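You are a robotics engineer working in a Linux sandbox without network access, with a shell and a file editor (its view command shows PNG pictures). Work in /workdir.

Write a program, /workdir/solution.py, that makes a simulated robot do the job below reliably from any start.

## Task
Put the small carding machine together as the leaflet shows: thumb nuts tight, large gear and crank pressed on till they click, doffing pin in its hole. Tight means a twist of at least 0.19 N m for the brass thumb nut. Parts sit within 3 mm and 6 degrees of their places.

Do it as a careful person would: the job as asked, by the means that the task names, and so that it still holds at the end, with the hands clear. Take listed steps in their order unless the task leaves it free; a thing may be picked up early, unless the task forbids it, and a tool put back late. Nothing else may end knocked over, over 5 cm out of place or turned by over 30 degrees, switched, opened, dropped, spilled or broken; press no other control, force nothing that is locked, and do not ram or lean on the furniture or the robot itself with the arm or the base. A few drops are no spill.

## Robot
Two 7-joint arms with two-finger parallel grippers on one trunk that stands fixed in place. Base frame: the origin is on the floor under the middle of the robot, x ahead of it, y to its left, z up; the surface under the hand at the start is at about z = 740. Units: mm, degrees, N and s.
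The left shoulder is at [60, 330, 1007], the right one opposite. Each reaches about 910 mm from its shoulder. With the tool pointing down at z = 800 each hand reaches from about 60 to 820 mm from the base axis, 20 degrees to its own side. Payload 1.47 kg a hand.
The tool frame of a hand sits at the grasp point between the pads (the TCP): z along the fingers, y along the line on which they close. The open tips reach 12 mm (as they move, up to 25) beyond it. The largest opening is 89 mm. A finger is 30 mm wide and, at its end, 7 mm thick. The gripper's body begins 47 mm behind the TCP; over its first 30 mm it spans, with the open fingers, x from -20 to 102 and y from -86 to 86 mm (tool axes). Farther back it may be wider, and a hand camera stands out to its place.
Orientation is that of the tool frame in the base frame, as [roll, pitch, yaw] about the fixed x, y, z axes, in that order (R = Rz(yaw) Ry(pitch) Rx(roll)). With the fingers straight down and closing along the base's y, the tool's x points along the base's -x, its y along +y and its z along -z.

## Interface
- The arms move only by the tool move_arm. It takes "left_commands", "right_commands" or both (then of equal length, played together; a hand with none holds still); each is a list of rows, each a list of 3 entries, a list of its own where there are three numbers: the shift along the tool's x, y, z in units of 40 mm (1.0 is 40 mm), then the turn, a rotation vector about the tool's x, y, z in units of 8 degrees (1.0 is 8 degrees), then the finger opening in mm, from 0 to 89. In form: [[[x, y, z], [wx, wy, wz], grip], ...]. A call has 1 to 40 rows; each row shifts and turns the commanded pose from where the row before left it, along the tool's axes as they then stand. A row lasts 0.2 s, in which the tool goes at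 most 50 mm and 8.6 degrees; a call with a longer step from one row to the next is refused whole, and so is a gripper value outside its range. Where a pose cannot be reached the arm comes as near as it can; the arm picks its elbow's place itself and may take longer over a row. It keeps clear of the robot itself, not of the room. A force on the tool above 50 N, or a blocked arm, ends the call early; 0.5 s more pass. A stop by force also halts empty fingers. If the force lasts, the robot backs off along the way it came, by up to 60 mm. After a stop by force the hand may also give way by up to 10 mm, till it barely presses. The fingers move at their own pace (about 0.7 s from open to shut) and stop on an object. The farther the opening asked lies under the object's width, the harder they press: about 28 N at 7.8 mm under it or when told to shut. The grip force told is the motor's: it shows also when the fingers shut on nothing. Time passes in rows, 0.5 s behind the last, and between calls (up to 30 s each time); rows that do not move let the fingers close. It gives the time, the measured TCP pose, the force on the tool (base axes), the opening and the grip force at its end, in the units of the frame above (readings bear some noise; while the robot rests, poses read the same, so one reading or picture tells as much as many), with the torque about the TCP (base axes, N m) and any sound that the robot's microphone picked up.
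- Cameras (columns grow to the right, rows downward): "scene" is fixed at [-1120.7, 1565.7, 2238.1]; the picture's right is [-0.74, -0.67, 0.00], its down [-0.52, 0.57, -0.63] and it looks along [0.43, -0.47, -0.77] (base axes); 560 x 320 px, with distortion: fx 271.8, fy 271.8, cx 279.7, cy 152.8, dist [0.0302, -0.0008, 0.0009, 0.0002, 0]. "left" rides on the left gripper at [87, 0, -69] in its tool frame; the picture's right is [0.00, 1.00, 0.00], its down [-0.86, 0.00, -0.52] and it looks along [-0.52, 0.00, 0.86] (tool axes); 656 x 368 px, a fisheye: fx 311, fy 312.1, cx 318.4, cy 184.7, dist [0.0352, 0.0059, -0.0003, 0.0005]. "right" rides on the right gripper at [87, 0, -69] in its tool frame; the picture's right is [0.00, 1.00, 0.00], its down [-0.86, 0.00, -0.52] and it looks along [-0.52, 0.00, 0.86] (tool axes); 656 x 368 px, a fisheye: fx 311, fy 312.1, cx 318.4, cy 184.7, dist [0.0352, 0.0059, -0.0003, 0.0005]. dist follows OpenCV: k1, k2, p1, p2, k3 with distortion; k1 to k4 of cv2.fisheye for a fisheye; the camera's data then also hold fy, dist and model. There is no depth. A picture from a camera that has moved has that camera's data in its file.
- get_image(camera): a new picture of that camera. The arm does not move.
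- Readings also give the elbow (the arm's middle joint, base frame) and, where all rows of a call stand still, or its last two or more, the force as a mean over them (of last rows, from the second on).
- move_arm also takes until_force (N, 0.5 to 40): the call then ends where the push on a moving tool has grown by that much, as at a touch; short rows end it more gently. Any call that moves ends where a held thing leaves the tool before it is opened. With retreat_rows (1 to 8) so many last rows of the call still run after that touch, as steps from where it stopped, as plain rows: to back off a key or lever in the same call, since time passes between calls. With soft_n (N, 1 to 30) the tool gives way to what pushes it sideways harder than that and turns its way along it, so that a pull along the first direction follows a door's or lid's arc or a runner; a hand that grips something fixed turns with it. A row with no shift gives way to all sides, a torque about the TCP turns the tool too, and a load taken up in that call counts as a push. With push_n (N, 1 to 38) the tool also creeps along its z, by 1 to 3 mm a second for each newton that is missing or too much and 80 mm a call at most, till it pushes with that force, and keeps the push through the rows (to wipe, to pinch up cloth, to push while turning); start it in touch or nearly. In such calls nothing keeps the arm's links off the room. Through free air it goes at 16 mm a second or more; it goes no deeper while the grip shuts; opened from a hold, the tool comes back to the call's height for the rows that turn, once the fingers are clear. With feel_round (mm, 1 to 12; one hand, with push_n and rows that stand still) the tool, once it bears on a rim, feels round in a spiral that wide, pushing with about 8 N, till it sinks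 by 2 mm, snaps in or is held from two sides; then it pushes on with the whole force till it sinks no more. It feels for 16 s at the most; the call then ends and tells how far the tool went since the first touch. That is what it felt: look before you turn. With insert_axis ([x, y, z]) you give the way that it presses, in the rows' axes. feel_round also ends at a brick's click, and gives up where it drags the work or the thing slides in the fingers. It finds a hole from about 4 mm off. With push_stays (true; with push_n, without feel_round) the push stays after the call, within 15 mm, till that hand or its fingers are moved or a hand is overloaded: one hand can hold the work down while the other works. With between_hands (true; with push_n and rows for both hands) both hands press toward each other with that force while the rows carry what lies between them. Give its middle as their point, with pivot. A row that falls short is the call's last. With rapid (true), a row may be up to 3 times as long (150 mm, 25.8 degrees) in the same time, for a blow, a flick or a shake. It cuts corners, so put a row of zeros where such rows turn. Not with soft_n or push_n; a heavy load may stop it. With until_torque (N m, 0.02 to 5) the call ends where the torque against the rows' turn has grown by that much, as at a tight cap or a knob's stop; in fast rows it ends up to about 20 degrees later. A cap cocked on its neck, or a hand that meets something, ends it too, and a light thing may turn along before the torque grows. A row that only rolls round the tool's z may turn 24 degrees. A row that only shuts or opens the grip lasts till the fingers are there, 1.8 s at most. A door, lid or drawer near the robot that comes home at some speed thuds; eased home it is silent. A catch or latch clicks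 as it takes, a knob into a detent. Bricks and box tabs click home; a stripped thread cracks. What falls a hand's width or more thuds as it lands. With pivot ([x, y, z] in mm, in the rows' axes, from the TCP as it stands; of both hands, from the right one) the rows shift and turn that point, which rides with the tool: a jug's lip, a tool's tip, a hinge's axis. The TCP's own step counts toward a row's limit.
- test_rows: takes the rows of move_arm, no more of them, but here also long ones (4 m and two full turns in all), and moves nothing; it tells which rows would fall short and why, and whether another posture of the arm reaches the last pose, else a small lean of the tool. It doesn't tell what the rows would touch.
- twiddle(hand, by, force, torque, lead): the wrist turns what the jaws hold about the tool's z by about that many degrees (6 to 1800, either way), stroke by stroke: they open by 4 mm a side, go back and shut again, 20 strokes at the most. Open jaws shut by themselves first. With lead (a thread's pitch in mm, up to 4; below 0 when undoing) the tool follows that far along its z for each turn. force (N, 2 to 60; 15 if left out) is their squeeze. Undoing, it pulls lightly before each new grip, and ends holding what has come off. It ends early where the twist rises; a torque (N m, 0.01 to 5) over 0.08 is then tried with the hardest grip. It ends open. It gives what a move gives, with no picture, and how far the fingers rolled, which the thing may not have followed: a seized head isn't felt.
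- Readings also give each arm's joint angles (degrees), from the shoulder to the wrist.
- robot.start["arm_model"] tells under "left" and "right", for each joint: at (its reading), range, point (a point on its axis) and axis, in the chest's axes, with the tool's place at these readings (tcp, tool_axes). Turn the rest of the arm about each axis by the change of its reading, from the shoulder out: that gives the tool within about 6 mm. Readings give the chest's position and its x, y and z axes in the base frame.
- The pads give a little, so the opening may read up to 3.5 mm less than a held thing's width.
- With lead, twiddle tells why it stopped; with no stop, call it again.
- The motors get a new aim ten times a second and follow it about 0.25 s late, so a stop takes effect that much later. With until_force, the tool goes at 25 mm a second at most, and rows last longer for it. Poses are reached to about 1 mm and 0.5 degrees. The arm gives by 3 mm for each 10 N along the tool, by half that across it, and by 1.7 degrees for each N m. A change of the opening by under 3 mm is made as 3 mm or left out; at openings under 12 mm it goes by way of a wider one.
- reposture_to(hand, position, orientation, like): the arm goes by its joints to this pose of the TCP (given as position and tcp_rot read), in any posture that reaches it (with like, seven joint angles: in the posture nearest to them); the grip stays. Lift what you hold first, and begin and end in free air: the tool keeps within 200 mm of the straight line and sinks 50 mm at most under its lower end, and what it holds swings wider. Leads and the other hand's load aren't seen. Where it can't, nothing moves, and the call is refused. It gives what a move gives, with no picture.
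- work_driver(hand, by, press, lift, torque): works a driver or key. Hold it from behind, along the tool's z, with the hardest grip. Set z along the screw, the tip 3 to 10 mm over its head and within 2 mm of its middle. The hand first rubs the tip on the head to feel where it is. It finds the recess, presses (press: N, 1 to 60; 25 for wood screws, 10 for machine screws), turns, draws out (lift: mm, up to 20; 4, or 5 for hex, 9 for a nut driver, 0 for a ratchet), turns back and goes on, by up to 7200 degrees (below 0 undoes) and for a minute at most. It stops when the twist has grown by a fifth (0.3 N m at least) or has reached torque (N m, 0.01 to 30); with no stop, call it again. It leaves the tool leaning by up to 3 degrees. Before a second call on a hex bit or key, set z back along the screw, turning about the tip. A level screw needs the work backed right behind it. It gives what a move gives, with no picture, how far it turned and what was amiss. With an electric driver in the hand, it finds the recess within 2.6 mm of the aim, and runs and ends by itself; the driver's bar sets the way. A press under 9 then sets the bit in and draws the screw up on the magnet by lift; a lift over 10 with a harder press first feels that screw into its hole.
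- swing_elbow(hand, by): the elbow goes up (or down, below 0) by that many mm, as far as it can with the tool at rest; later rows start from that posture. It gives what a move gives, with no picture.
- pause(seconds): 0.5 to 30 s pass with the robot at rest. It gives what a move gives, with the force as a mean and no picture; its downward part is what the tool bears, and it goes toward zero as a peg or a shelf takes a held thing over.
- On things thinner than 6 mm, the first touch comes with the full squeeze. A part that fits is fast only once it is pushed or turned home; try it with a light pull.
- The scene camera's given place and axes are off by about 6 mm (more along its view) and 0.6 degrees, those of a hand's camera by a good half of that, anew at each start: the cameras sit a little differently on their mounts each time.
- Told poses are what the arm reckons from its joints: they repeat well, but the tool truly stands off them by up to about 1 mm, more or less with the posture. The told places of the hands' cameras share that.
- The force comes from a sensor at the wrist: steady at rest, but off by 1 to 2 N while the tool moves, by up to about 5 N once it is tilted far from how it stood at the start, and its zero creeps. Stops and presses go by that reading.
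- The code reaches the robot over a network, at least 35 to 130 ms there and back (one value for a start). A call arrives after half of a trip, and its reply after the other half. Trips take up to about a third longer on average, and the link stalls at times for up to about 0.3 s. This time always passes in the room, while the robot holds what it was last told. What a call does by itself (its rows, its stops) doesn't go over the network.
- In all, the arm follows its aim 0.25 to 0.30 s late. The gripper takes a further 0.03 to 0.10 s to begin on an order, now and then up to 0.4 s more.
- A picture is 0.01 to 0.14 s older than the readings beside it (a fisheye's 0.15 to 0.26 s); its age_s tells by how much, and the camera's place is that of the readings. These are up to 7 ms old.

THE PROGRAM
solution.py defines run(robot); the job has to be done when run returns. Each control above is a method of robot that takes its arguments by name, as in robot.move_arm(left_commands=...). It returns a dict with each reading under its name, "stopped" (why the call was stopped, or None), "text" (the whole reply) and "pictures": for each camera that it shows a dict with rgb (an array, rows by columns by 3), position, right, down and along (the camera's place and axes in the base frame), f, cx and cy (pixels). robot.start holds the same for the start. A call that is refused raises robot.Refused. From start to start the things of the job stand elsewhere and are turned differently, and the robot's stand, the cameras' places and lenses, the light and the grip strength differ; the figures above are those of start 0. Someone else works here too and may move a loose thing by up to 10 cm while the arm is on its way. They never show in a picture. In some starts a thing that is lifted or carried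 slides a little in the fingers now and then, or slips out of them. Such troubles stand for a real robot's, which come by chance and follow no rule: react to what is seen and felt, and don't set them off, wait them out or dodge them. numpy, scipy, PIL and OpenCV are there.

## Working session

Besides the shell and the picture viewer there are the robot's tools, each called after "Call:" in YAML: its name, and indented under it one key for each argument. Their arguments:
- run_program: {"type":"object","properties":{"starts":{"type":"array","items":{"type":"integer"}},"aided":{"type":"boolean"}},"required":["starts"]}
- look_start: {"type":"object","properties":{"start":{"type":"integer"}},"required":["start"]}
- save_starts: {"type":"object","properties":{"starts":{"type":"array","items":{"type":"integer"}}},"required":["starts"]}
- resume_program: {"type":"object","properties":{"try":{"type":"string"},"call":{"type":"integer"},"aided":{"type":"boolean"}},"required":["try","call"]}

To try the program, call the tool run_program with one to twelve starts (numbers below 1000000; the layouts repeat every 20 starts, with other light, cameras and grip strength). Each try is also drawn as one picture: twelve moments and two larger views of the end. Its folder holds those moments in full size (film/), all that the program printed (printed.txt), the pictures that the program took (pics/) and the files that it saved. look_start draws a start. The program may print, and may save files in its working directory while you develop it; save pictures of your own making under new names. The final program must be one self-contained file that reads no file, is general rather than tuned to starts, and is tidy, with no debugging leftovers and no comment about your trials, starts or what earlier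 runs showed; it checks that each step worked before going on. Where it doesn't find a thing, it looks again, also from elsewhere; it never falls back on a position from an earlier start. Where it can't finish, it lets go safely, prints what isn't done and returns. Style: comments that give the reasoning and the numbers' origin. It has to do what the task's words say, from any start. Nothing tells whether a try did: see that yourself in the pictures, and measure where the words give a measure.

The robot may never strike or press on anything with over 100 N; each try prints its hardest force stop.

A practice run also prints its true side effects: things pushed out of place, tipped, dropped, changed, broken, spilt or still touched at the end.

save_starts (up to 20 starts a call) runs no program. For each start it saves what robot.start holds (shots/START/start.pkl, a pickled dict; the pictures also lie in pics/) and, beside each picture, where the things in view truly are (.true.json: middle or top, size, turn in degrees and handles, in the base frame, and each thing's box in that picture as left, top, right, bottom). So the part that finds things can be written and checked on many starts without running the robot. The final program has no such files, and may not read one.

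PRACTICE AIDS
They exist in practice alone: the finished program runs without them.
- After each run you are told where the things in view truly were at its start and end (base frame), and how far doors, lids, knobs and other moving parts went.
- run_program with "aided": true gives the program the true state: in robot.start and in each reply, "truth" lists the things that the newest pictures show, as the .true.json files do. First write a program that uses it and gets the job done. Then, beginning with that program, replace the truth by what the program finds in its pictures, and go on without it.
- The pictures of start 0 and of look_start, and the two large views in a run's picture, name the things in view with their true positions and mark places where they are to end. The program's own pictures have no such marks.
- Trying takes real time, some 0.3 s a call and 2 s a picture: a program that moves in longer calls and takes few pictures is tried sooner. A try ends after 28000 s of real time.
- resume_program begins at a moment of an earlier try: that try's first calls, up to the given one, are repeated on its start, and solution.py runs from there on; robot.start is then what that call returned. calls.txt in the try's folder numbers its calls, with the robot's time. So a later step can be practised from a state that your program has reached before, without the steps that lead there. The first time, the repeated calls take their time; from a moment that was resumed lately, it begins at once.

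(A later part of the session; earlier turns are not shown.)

```bash
cd /workdir && ls && wc -l src/*
```

```text
dev
pics
runs
shots
solution.py
src
src_020
src_021
src_023
start0
tmp
   117 src/10_geometry.py
   180 src/20_shapes.py
    39 src/25_parts.py
    82 src/27_kinds.py
   249 src/30_pictures.py
   119 src/35_search.py
    38 src/40_room.py
    99 src/45_grasps.py
   163 src/50_arm.py
   331 src/60_bench.py
   160 src/65_looking.py
   394 src/70_job.py
  1971 total
```

```bash
cd /workdir && cat src/50_arm.py
```

```text
# ----------------------------------------------------------------------------
# The arms.
# ----------------------------------------------------------------------------

# From robot.start["arm_model"]: the links' lengths and how far each is bent off its own axis,
# and the wrist joint's place behind the TCP and beside the tool's axis.
UPPER_ARM, UPPER_BEND, FOREARM, FOREARM_BEND = 297.7, np.radians(10.2), 351.2, np.radians(12.7)
HAND_LENGTH, WRIST_OFFSET = 247.0, 76.0

SINK_STEP = 15  # mm a row downward: a stop comes 0.25 s late, and the arm is as stiff as 3 N/mm

Posture = collections.namedtuple("Posture", "joints elbow wrist reached")


class Trouble(Exception):
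    """A step did not go as it should."""


class Arm:
    def __init__(self, robot, side):
        self.robot, self.side = robot, side
        self.outward = 1 if side == "left" else -1
        self.shoulder = np.array([60.0, 330.0 * self.outward, 1007.0])
        self.tint = None
        self.grip = 89.0
        self.held = None  # the thing in the fingers,
        self.hold = None  # its pose in the tool frame,
        self.grasp = None  # how it was taken,
        self.origin = None  # where from,
        self.load = 0.0  # its weight,
        self.way_out = Z  # and the direction that frees it
        self.snapped = False  # whether it has been heard to click home
        self.read(robot.start)
        camera = robot.start["pictures"][side]
        axes = Rotation.from_matrix(np.transpose([camera["right"], camera["down"], camera["along"]])).as_matrix()
        self.mount = inverse(self.T) @ pose(camera["position"], axes)

    def read(self, reply):
        def reading(name):
            return reply[f"{self.side}_{name}"]
        self.T = pose(reading("position"), Rotation.from_euler("xyz", reading("tcp_rot"), degrees=True).as_matrix())
        self.force, self.torque = np.array(reading("ft_force")), np.array(reading("wrist_torque"))
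        self.width, self.squeeze = reading("width"), reading("grip_force")
        self.joints = np.array(reading("joint angles"))
        self.snapped |= bool(re.search("heard.*(snap|click)", reply.get("text", "")))
        if self.held:
            self.held.T = self.T @ self.hold
        return reply["stopped"]

    def posture(self, T):
        """The posture for a tool pose, or for an array of them, with the elbow upright over the line
        from shoulder to wrist. The wrist's offset depends on where the forearm comes from, hence
        the few rounds."""
        x, z, tcp = T[..., :3, 0], T[..., :3, 2], T[..., :3, 3]
        offset = unit(np.cross(z, np.cross(tcp - self.shoulder + 300 * Z * z[..., 2:], z)))
        for _ in range(5):
            wrist = tcp - HAND_LENGTH * z - WRIST_OFFSET * offset
            way = wrist - self.shoulder
            reach = np.linalg.norm(way, axis=-1)
            span, slope = np.clip(reach, 150, UPPER_ARM + FOREARM - 1), np.arccos(way[..., 2] / reach)
            upper = slope - np.arccos((span ** 2 + UPPER_ARM ** 2 - FOREARM ** 2) / (2 * span * UPPER_ARM))
            fore = slope + np.arccos((span ** 2 + FOREARM ** 2 - UPPER_ARM ** 2) / (2 * span * FOREARM)) + FOREARM_BEND
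            out = unit(way * (1, 1, 0))
            upper_axis, fore_axis = (out * np.sin(a)[..., None] + Z * np.cos(a)[..., None] for a in (upper, fore))
            hinge = unit(np.cross(fore_axis, z))
            offset = np.cross(z, hinge)
        q = np.stack([heading(out), np.degrees(upper - UPPER_BEND), 0 * upper, np.degrees(fore - upper + UPPER_BEND),
                      angle_about(fore_axis, np.cross(Z, out), hinge), angle_between(fore_axis, z),
                      angle_about(z, offset, x)], -1)
        q[..., ::2] *= -self.outward
        return Posture(q, self.shoulder + UPPER_ARM * upper_axis, wrist, (reach > 165) & (reach < UPPER_ARM + FOREARM - 6))

    def axes_at(self, q):
        """The tool's orientation at these joint angles."""
        signed = np.where(np.arange(7) % 2, q, -self.outward * np.asarray(q)) + (0, 0, 0, 0, 0, 0, 180)
        return functools.reduce(np.matmul, map(turn, (Z, Y, Z, Y, Z, Y, Z), signed))[:3, :3]

    def path(self, A, B, step, spin):
        """Poses from A to B, at most step and spin apart. Large turns go the way round that the
        last joint allows."""
        distance, angle = gap(A, B)
        a, b = self.posture(np.array([A, B])).joints
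        if abs(a[6] - b[6]) > 120 and angle > 15:
            half = pose((A[:3, 3] + B[:3, 3]) / 2, self.axes_at((a + b) / 2))
            return self.path(A, half, step, spin) + self.path(half, B, step, spin)
        count = 1 + int(max(distance / step, angle / spin, (A[2, 3] - B[2, 3]) / SINK_STEP))
        return [between(A, B, (k + 1) / count) for k in range(count)]

    def rows(self, goals, step, spin):
        poses = []
        for start, goal in zip([self.T, *goals], goals):
            poses += self.path(start, goal, step, spin) + [goal]  # the row of rest keeps corners sharp
        return self.rows_through(poses)

    def rows_through(self, poses):
        steps = [inverse(A) @ B for A, B in zip([self.T, *poses], poses)]
        return [[(D[:3, 3] / 40).tolist(), (rotation_vector(D) / 8).tolist(), self.grip] for D in steps]

    def still(self, count=1):
        return [[[0, 0, 0], [0, 0, 0], self.grip]] * count

    def play(self, rows, **options):
        """Run the rows; gives the reason if they were stopped."""
        for first in range(0, len(rows), 40):
            stopped = self.read(self.robot.move_arm(**{f"{self.side}_commands": rows[first:first + 40]}, **options))
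            if stopped:
                return stopped
        return None

    def go(self, *goals, step=45, spin=8):
        """Move through free air. Rows add up small errors, so a long way may need a second go."""
        stopped = self.play(self.rows(goals, step, spin))
        if not stopped and 2 < gap(self.T, goals[-1])[0] < 15:
            stopped = self.play(self.rows(goals[-1:], step, spin))
        distance, angle = gap(self.T, goals[-1])
        if stopped or distance > 4 or angle > 3:
            raise Trouble(f"the {self.side} arm did not get through: {stopped or 'out of reach'}")

    def back_off(self, by):
        """After a push the arm's aim lies some way beyond its pose, so the first go may fall short."""
        goal = moved(self.T, by)
        self.play(self.rows([goal], 12, 8))
        if gap(self.T, goal)[0] > 2:
            self.go(goal, step=12)

    def straighten(self, T):
        """Go to T by the joints, so as to arrive with the elbow upright."""
        angles = Rotation.from_matrix(T[:3, :3]).as_euler("xyz", degrees=True)
        self.read(self.robot.reposture_to(hand=self.side, position=T[:3, 3].tolist(), orientation=angles.tolist(),
                                          like=self.posture(T).joints.tolist()))

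    def raise_elbow(self):
        """The arm lets its elbow drift sideways, toward the wall too; the third joint shows it."""
        if abs(self.joints[2]) > 30:
            self.read(self.robot.swing_elbow(hand=self.side, by=150))

    def creep(self, goal, force=4, step=3):
        """Move gently till the goal or a touch; tells whether it touched."""
        return bool(self.play(self.rows([goal], step, 2), until_force=force))

    @property
    def empty(self):
        """Whether the fingers have closed past what they took. The pads give by up to 3.5 mm."""
        return self.width < max(self.grasp.width - 3.5, 1)

    def check_grip(self):
        if self.empty:
            raise Trouble(f"the {self.held.kind.name} has left the fingers")

    def jaws(self, width):
        self.grip = float(np.clip(width, 0, 89))
        self.play(self.still(2))

    def rest(self, seconds=0.5):
        self.read(self.robot.pause(seconds=seconds))

    def look(self):
        data = self.robot.get_image(camera=self.side)["pictures"][self.side]
        return Picture(data, self.T, self.width, self.mount, self.tint)

    def easy_yaw(self, point):
        """The yaw of a hand that points down at this point with its last joint in the middle."""
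        return heading(self.shoulder - point)
```

```bash
cd /workdir && cat src/60_bench.py
```

```text
# ----------------------------------------------------------------------------
# The bench: what stands where, and planning round it. Costs are in points; one
# point is about as bad as tilting a grasp by 15 degrees.
# ----------------------------------------------------------------------------

NEVER = np.inf
STANDOFF = 45  # from here a grasp is approached with the force watched
HOVER = 25  # a part is looked at this far before it can touch its seat
TRAVEL_ROOM = 12
STEEPEST = 72  # degrees of the tool from upright; beyond, the hand meets the table
JOINT_LIMITS = np.array([165, 108, 180, 176, 165, 165, 166])  # 5 to 10 degrees inside the arm's ranges
JOINT_EASE = np.array([120, 80, 180, 150, 80, 125, 100])  # beyond these the arm starts to swing its elbow

REGRASP_COST = 5
FRAME_LIFT = 24  # over the trays' rims, which are 12.5 high
FRAME_SPARE = 18  # by which the jaws are wider than the frame's bars as they near them
FOOTPRINT = np.array([(x, y, 0) for x in np.linspace(-160, 160, 33) for y in np.linspace(-70, 70, 15)
                      if abs(x) == 160 or abs(y) == 70])  # the frame's outline

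Move = collections.namedtuple("Move", "arm grasp opening goal")


def cheapest(options, further):
    """Of (cost, option) pairs, the option that is cheapest with its further cost added, and that total."""
    best, least = None, NEVER
    for cost, option in sorted(options, key=lambda pair: pair[0]):
        if cost >= least:
            break
        cost += further(option)
        if cost < least:
            best, least = option, cost
    return best, least


def tilt_of(T):
    return angle_between(T[..., :3, 2], -Z)


def tightness(room):
    return NEVER if room < 0.5 else 0.7 * max(0, 5 - room)


def release_width(grasp):
    """Clear of the part, and not under the 12 mm that the jaws can go to directly."""
    return max(grasp.width + 6, 12)


@functools.cache
def layings(kind, number):
    """The grasps with which a thing can be laid in one of its flat rests. The hand stays as upright as
    the thing's lean allows, and where a finger would touch the table first, the thing falls the last bit."""
    rest, found = kind.flat_rests[number], []
    for grasp in GRASPS[kind.name]:
        options = rest @ np.array(kind.twins) @ grasp.T
        T = options[np.argmin(tilt_of(options).round())]
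        lean = np.clip(tilt_of(T) - 30, 0, kind.lean if number == 0 or kind.period else 0)  # not on a round thing's rim
        T = pose(T[:3, 3], turn(unit(np.cross(T[:3, 2], -Z)), lean)[:3, :3] @ T[:3, :3]) if lean else T
        if tilt_of(T) < STEEPEST:
            lowest = apply(T @ inverse(grasp.T), kind.shape.skin)[:, 2].min()
            fall = max(lowest + 2 - apply(T, hand_shape(round(release_width(grasp))).corners)[:, 2].min(), 0)
            if fall < 14:
                found.append(grasp._replace(cost=grasp.cost + tilt_of(T) / 30 + lean / 15 + fall / 4,
                                            final=False, put=inverse(rest) @ moved(T, (fall - lowest) * Z)))
    return found


class Bench:
    def __init__(self, robot):
        self.robot, self.arms = robot, [Arm(robot, "left"), Arm(robot, "right")]
        self.things, self.trays, self.frame, self.room = [], [], None, None
        self.frame_known_to = None  # the arm that has looked at it since it last moved
        self.failed = []  # (arm, tool pose) of grasps that came to nothing

    def others(self, *left_out):
        return [thing for thing in self.things if thing not in left_out]

    def loose(self, name):
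        return [thing for thing in self.things if thing.kind.name == name and thing.seat is None]

    def move_frame(self, T):
        self.frame.T = T
        for thing in self.things:
            if thing.seat is not None:
                thing.T = T @ thing.seat

    def strain(self, arm, T):
        """The cost of the arm's posture at a pose, or at an array of them. Wrist and elbow are about
        60 and 100 mm thick to the side."""
        joints, elbow, wrist, reached = arm.posture(T)
        possible = (reached & (np.abs(joints) < JOINT_LIMITS).all(-1) & (joints[..., 5] > 10)
                    & (self.room.space(wrist) > 70) & (elbow[..., 1] > self.room.low[1] + 110))
        stretch = np.maximum(np.linalg.norm(wrist - arm.shoulder, axis=-1) - 600, 0)
        across = np.maximum(-arm.outward * T[..., 1, 3] - 80, 0)  # into the other arm's half of the table
        return np.where(possible, (np.maximum(np.abs(joints) - JOINT_EASE, 0).sum(-1) + stretch + across) / 20, NEVER)

    def space(self, shape, T, obstacles, enough):
        corners = apply(T, shape.corners if len(shape.boxes) else shape.skin[::7])
        room = min(enough, corners[:, 2].min() - TABLE, self.room.space(corners).min() - 8)
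        return room if room < -3 else clearance(shape, T, obstacles, room)

    def hand_room(self, arm, T, opening, obstacles, enough=5):
        hands = [Thing(hand_shape(89), other.T) for other in self.arms if other is not arm]
        return self.space(hand_shape(round(opening)), T, obstacles + hands, enough)

    def travel_room(self, arm, T):
        """The room for the hand, with what it holds, at T."""
        obstacles = self.others(arm.held)
        room = min(self.hand_room(arm, T, width, obstacles, TRAVEL_ROOM)
                   for width in {round(arm.width), round(arm.width if arm.held else arm.grip)})
        return min(room, self.space(arm.held.shape, T @ arm.hold, obstacles, TRAVEL_ROOM)) if arm.held else room

    def route(self, arm, goal):
        """Waypoints to the goal: straight if there is room, else over the top, and no higher than
        needed, as what slips should not fall far."""
        def raised(T, z):
            inward = unit((arm.shoulder - T[:3, 3]) * (1, 1, 0))
            poses = [moved(T, Z * (z - T[2, 3]) + back * inward) for back in (0, 30, 60, 100, -40, 160, 240)]
            return next((P for P in poses if self.strain(arm, P) < NEVER), poses[0])

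        needed = min(self.travel_room(arm, arm.T), self.travel_room(arm, goal)) - 1
        low, high = sorted((arm.T[2, 3], goal[2, 3]))
        for z in [*np.arange(low, high - 15, 50), *high + np.array([0, 30, 60, 100, 150, 210, 280])]:
            via = [raised(T, z) for T in (arm.T, goal) if T[2, 3] < z - 3]
            poses = [T for A, B in zip([arm.T, *via], [*via, goal]) for T in arm.path(A, B, 15, 8)]
            if arm.posture(np.array(poses)).reached.all() and all(self.travel_room(arm, T) >= needed for T in poses):
                return [*via, goal]
        raise Trouble(f"no way for the {arm.side} arm")

    def viewpoint(self, arm, point, yaw, height):
        """A pose with the tool about so high over a point and the camera looking at it along yaw."""
        inward = unit((arm.shoulder - point) * (1, 1, 0))
        options = [(up / 40 + abs(back) / 30 + abs(turned) / 12, down(*point + back * inward + Z * (height + up), yaw + turned))
                   for up in (0, 30, 60, 100, 150) for back in (0, 40, 80, 130, 200, -40, -80) for turned in (0, -20, 20, -45, 45)]
        T, _ = cheapest(options, lambda T: self.strain(arm, T) + (self.travel_room(arm, T) < TRAVEL_ROOM and NEVER))
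        if T is None:
            raise Trouble(f"the {arm.side} arm finds no place to look from")
        return T

    def plan(self, thing, choice, goals, way, lead):
        """The cheapest move that takes a thing by one of a choice of grasps to one of the goals, which it
        nears by lead from the direction way; and its cost."""
        arms, obstacles = self.arms, self.others(thing)
        choice = [grasp for grasp in choice if tilt_of(thing.T @ grasp.T) < STEEPEST]
        if not choice or not goals:
            return None, NEVER
        picks = thing.T @ np.array([grasp.T for grasp in choice])
        puts = np.array(goals)[:, None] @ np.array([grasp.put for grasp in choice])
        costs = np.array([grasp.cost for grasp in choice]) + (tilt_of(picks) + tilt_of(puts) - tilt_of(puts).min(0)) / 30
        costs = np.array([
            costs + self.bad_luck(arm, picks)
            + np.maximum(self.strain(arm, picks), self.strain(arm, picks @ shift(0, 0, -STANDOFF)))
            + np.maximum(self.strain(arm, puts), self.strain(arm, moved(puts, way * (lead + HOVER)))) for arm in arms])

        known = {}

        def room_cost(arm, opening, poses):
            """Round things have many grasps that come to the same poses of the hand, so these are remembered."""
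            key = arm, opening, (np.round(poses, 2) + 0).tobytes()
            if key not in known:
                costs = (tightness(self.hand_room(arm, T, opening, obstacles)) for T in poses)
                known[key] = NEVER if (first := next(costs)) == NEVER else max(first, *costs)
            return known[key]

        @functools.cache
        def pick_cost(arm, k):
            """The cost of the room round a grasp, and the best opening: 6 mm a side to spare, or else 3."""
            options = [(NEVER, 0)]
            for opening, cost in (choice[k].width + 12, 0), (choice[k].width + 6, 1):
                if clearance(hand_shape(round(opening)), picks[k], [thing], 1) > 0.5:
                    poses = [picks[k] @ shift(0, 0, -back) for back in (0, 20, STANDOFF)]
                    options.append((cost + room_cost(arm, opening, poses), opening))
            return min(options)

        def further(option):
            a, g, k = option
            T, cost = puts[g, k], pick_cost(arms[a], k)[0]
            return cost if cost == NEVER else cost + room_cost(
                arms[a], release_width(choice[k]), [T, moved(T, way * lead / 2), T @ shift(0, 0, -20)])

        best, cost = cheapest(zip(costs[costs < NEVER], np.argwhere(costs < NEVER)), further)
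        if best is None:
            return None, NEVER
        a, g, k = best
        return Move(arms[a], choice[k], pick_cost(arms[a], k)[1], goals[g]), cost

    def bad_luck(self, arm, picks):
        """The cost of grasps that are much like ones that came to nothing."""
        return sum(4 * ((np.linalg.norm((picks - T)[:, :3, 3], axis=1) < 8) & (dot(picks[:, :3, 0], T[:3, 0]) > 0.94))
                   for who, T in self.failed if who is arm)

    def plan_direct(self, thing, seat):
        """The move that takes a thing to its seat in one grasp, and its cost."""
        F = self.frame.T
        goals = [F @ pose(seat.way * seat.stop) @ seat.T @ twin for twin in thing.kind.twins]
        choice = [grasp._replace(put=grasp.T) for grasp in GRASPS[seat.name] if grasp.final]
        return self.plan(thing, choice, goals, F[:3, :3] @ seat.way, seat.lead - seat.stop)

    def plan_next(self, thing, seat, stages=2):
        """The next move that gets a thing nearer to its seat, and the cost of all the way there. Where it
        can't well be taken straight there, it is laid on a free place first: the usual way up if that can
        be done, else any way from which it can."""
        best, least = self.plan_direct(thing, seat)
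        for number, rest in enumerate(thing.kind.flat_rests[:None if stages > 1 else stages]):
            if least < (REGRASP_COST + 3 if number == 0 else NEVER):
                break
            goals = self.free_places(thing, rest)
            for _ in range(6):
                move, cost = self.plan(thing, layings(thing.kind, number), goals, Z, 10)
                if move is None or cost + REGRASP_COST >= least:
                    break
                origin, thing.T = thing.T, move.goal
                cost += REGRASP_COST + self.plan_next(thing, seat, min(number, 1))[1]
                thing.T = origin
                if cost < least:
                    best, least = move, cost
                goals = [T for T in goals if np.greater(thing.kind.deviation(T, move.goal), (10, 40)).any()]
        return best, least

    def distances(self, above, obstacles):
        """A function that tells how far points lie, in plan, from whatever stands higher than above."""
        cell, low = 2.5, self.room.low - 300
        free = np.ones(np.int32((self.room.high + 300 - low) / cell), np.uint8)

        def cells(points):
            index = np.clip(np.int32((points[..., :2] - low) / cell), 0, np.array(free.shape) - 1)
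            return index[..., 0], index[..., 1]

        for thing in obstacles:
            points = apply(thing.T, thing.shape.skin)
            free[cells(points[points[:, 2] > TABLE + above])] = 0
        away = cv2.distanceTransform(free, cv2.DIST_L2, 5) * cell
        return lambda points: away[cells(points)]

    def free_places(self, thing, rest):
        """Poses of a thing on free spots of the table: the nearest to it, and the nearest to the frame.
        The hand's knuckles stand out by 70 mm, so spots that are as far from tall things come first."""
        if thing.shape is BRUSH and rest[2, 2] > 0.5:  # it topples on its bristles, so it is laid across the rails
            return [self.frame.T @ shift(-62, 0, RAIL_TOP - 13) @ twin for twin in thing.kind.twins]
        away, tall = (self.distances(above, self.others(thing)) for above in (0, 40))
        grid = plan_grid(self.room.low, (740, self.room.high[1]), 20, TABLE).reshape(-1, 3)
        grid = grid[(away(grid) > 36) & (self.room.inset(grid) > 55) & (self.room.space(grid) > 110)]
        centred = moved(rest, -apply(rest, thing.shape.middle) * (1, 1, 0))
        turned = np.array([turn(Z, yaw) @ centred for yaw in range(0, 360, 30)])
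        points = apply_each(turned, thing.shape.skin[::1 + len(thing.shape.skin) // 60]) + grid[:, None, None]
        fits = ((away(points) > 18) & (self.room.inset(points) > 25) & (self.room.space(points) > 25)).all(-1)
        spots = []
        for centre in thing.middle, self.frame.middle:
            wanted = len(spots) + 4
            for k in np.argsort(np.linalg.norm(grid - centre, axis=1) + 8 * np.maximum(75 - tall(grid), 0)):
                if len(spots) < wanted and fits[k].any() and all(np.linalg.norm(grid[k] - grid[j]) > 70 for j in spots):
                    spots.append(k)
        return [moved(T, grid[k]) for k in spots for T in turned[fits[k]]]

    def frame_place(self):
        """Where the frame is best built on: gear side toward the right arm, all studs in easy reach,
        best of the left one, and room on both sides for the hands."""
        right = self.arms[1]
        places = np.array([self.frame.T] + [standing(self.room.low[0] + x, y, TABLE, yaw) for x in range(170, 300, 10)
                                            for y in range(-120, 150, 10) for yaw in range(-5, 16, 5)])
        low, tall = (self.distances(above, self.others(self.frame)) for above in (0, 25))
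        outline = apply_each(places, FOOTPRINT)
        room = np.minimum.reduce([low(outline), self.room.inset(outline) + 10, self.room.space(outline) - 25]).min(1)
        beside = apply_each(places, np.array([(x, y, 0) for x in range(-80, 121, 20) for y in (-150, -110, 95)]))
        costs = np.where(room > 12, np.maximum(35 - room, 0) / 10, NEVER) + np.maximum(35 - tall(beside).min(1), 0) / 10
        costs += np.linalg.norm((places - self.frame.T)[:, :3, 3], axis=1) / 200 + (np.arange(len(places)) > 0)
        for x, y in itertools.product(STUDS_X, SIDES):
            by_left, by_right = (self.strain(arm, places @ down(x, y, 160, 150 * arm.outward)) for arm in self.arms)
            costs += np.minimum(np.minimum(by_left, by_right + 4), 40)
        for seat in SEATS:
            if seat.way[1]:
                costs += np.minimum(self.strain(right, places @ seat.T @ GRASPS[seat.name][0].T), 20) / 4
            elif seat.name == "drum":
                holds, picks = map(np.array, zip(*[(grasp.T, grasp.cost) for grasp in GRASPS["drum"] if grasp.final]))
                picks = picks + sum(self.strain(right, drum.T @ holds) for drum in self.loose("drum"))
                costs += np.minimum((picks + self.strain(right, (places @ seat.T)[:, None] @ holds)).min(1), 20)
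        return places[np.argmin(costs)]

    def frame_paths(self, goal):
        """Ways for the frame to its goal, lifted over the trays' rims and turning either way round, each
        with its cost. The turn goes on evenly, and dynamic programming finds the shifts that keep it
        clearest of things."""
        cell, half = 10, 32
        tall = self.distances(FRAME_LIFT - 6, self.others(self.frame))
        start, yaw = self.frame.T[:3, 3], heading(self.frame.T[:3, 0])
        grid = plan_grid(start - cell * half, start + cell * (half + 0.5), cell, TABLE + FRAME_LIFT)
        stride = 0.05 * np.hypot(*np.mgrid[-1:2, -1:2])

        @functools.cache
        def crowding(yaw):
            points = grid[:, :, None] + apply(turn(Z, yaw), FOOTPRINT)
            room = np.minimum.reduce([tall(points), self.room.space(points) - 10, self.room.inset(points) + 50]).min(-1)
            return (np.maximum(35 - room, 0) / 15) ** 2 + 10 * np.maximum(5 - room, 0)

        short = wrap(heading(goal[:3, 0]) - yaw)
        for angle in [short] + [short - 360 * np.sign(short)] * int(abs(short) > 60):
            yaws = yaw + np.r_[np.zeros(12), np.linspace(0, angle, int(abs(angle) / 4) + 2), np.full(25, angle)]
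            totals = [np.full(grid.shape[:2], 1e6)]
            totals[0][half, half] = 0
            for value in yaws[1:]:
                totals.append(ndimage.grey_erosion(totals[-1], structure=-stride) + crowding(value))
            cells = [np.clip(np.int32(np.round((goal[:2, 3] - start[:2]) / cell)) + half, 0, 2 * half)]
            for total in totals[-2::-1]:
                i, j = cells[-1]
                around = np.pad(total, 1, constant_values=1e6)[i:i + 3, j:j + 3] + stride
                cells.append(cells[-1] + np.unravel_index(np.argmin(around), (3, 3)) - 1)
            states = np.array([(*grid[tuple(c)], value) for c, value in zip(cells[::-1], yaws)])
            states = states[np.r_[True, np.diff(states, axis=0).any(1)]]
            states[1:-1] = (states[:-2] + states[1:-1] + states[2:]) / 3
            yield np.array([standing(*state) for state in states]), totals[-1][tuple(cells[0])]

    def plan_carry(self, goal):
        """The frame's path to its goal, and a grasp for each hand."""
        def strain(arm, tools):
            # A jump in the last joint's angle would be a pass through its stop.
            jump = np.abs(np.diff(arm.posture(tools).joints[:, 6])).max(initial=0) > 90
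            return NEVER if jump else self.strain(arm, np.r_[tools, moved(tools[[0, -1]], 60 * Z)]).max()

        def room_cost(option):
            path, pair = option
            hands = [Thing(hand_shape(round(grasp.width + FRAME_SPARE)), grasp.T) for grasp in pair]
            return tightness(clearance(hands[0].shape, hands[0].T, hands[1:], 30) - 25) + sum(
                tightness(min(self.space(hand.shape, F @ hand.T, self.others(self.frame), 10) - 5
                              for F in (self.frame.T, *path[::3], goal))) for hand in hands)

        options = [(cost + len(path) / 30 + sum(strain(arm, path @ grasp.T) for arm, grasp in zip(self.arms, pair)), (path, pair))
                   for path, cost in self.frame_paths(goal) if cost < 100
                   for pair in FRAME_GRASPS + [pair[::-1] for pair in FRAME_GRASPS]]
        best, _ = cheapest(options, room_cost)
        if best is None:
            raise Trouble("no way was found to turn the frame")
        return best
```

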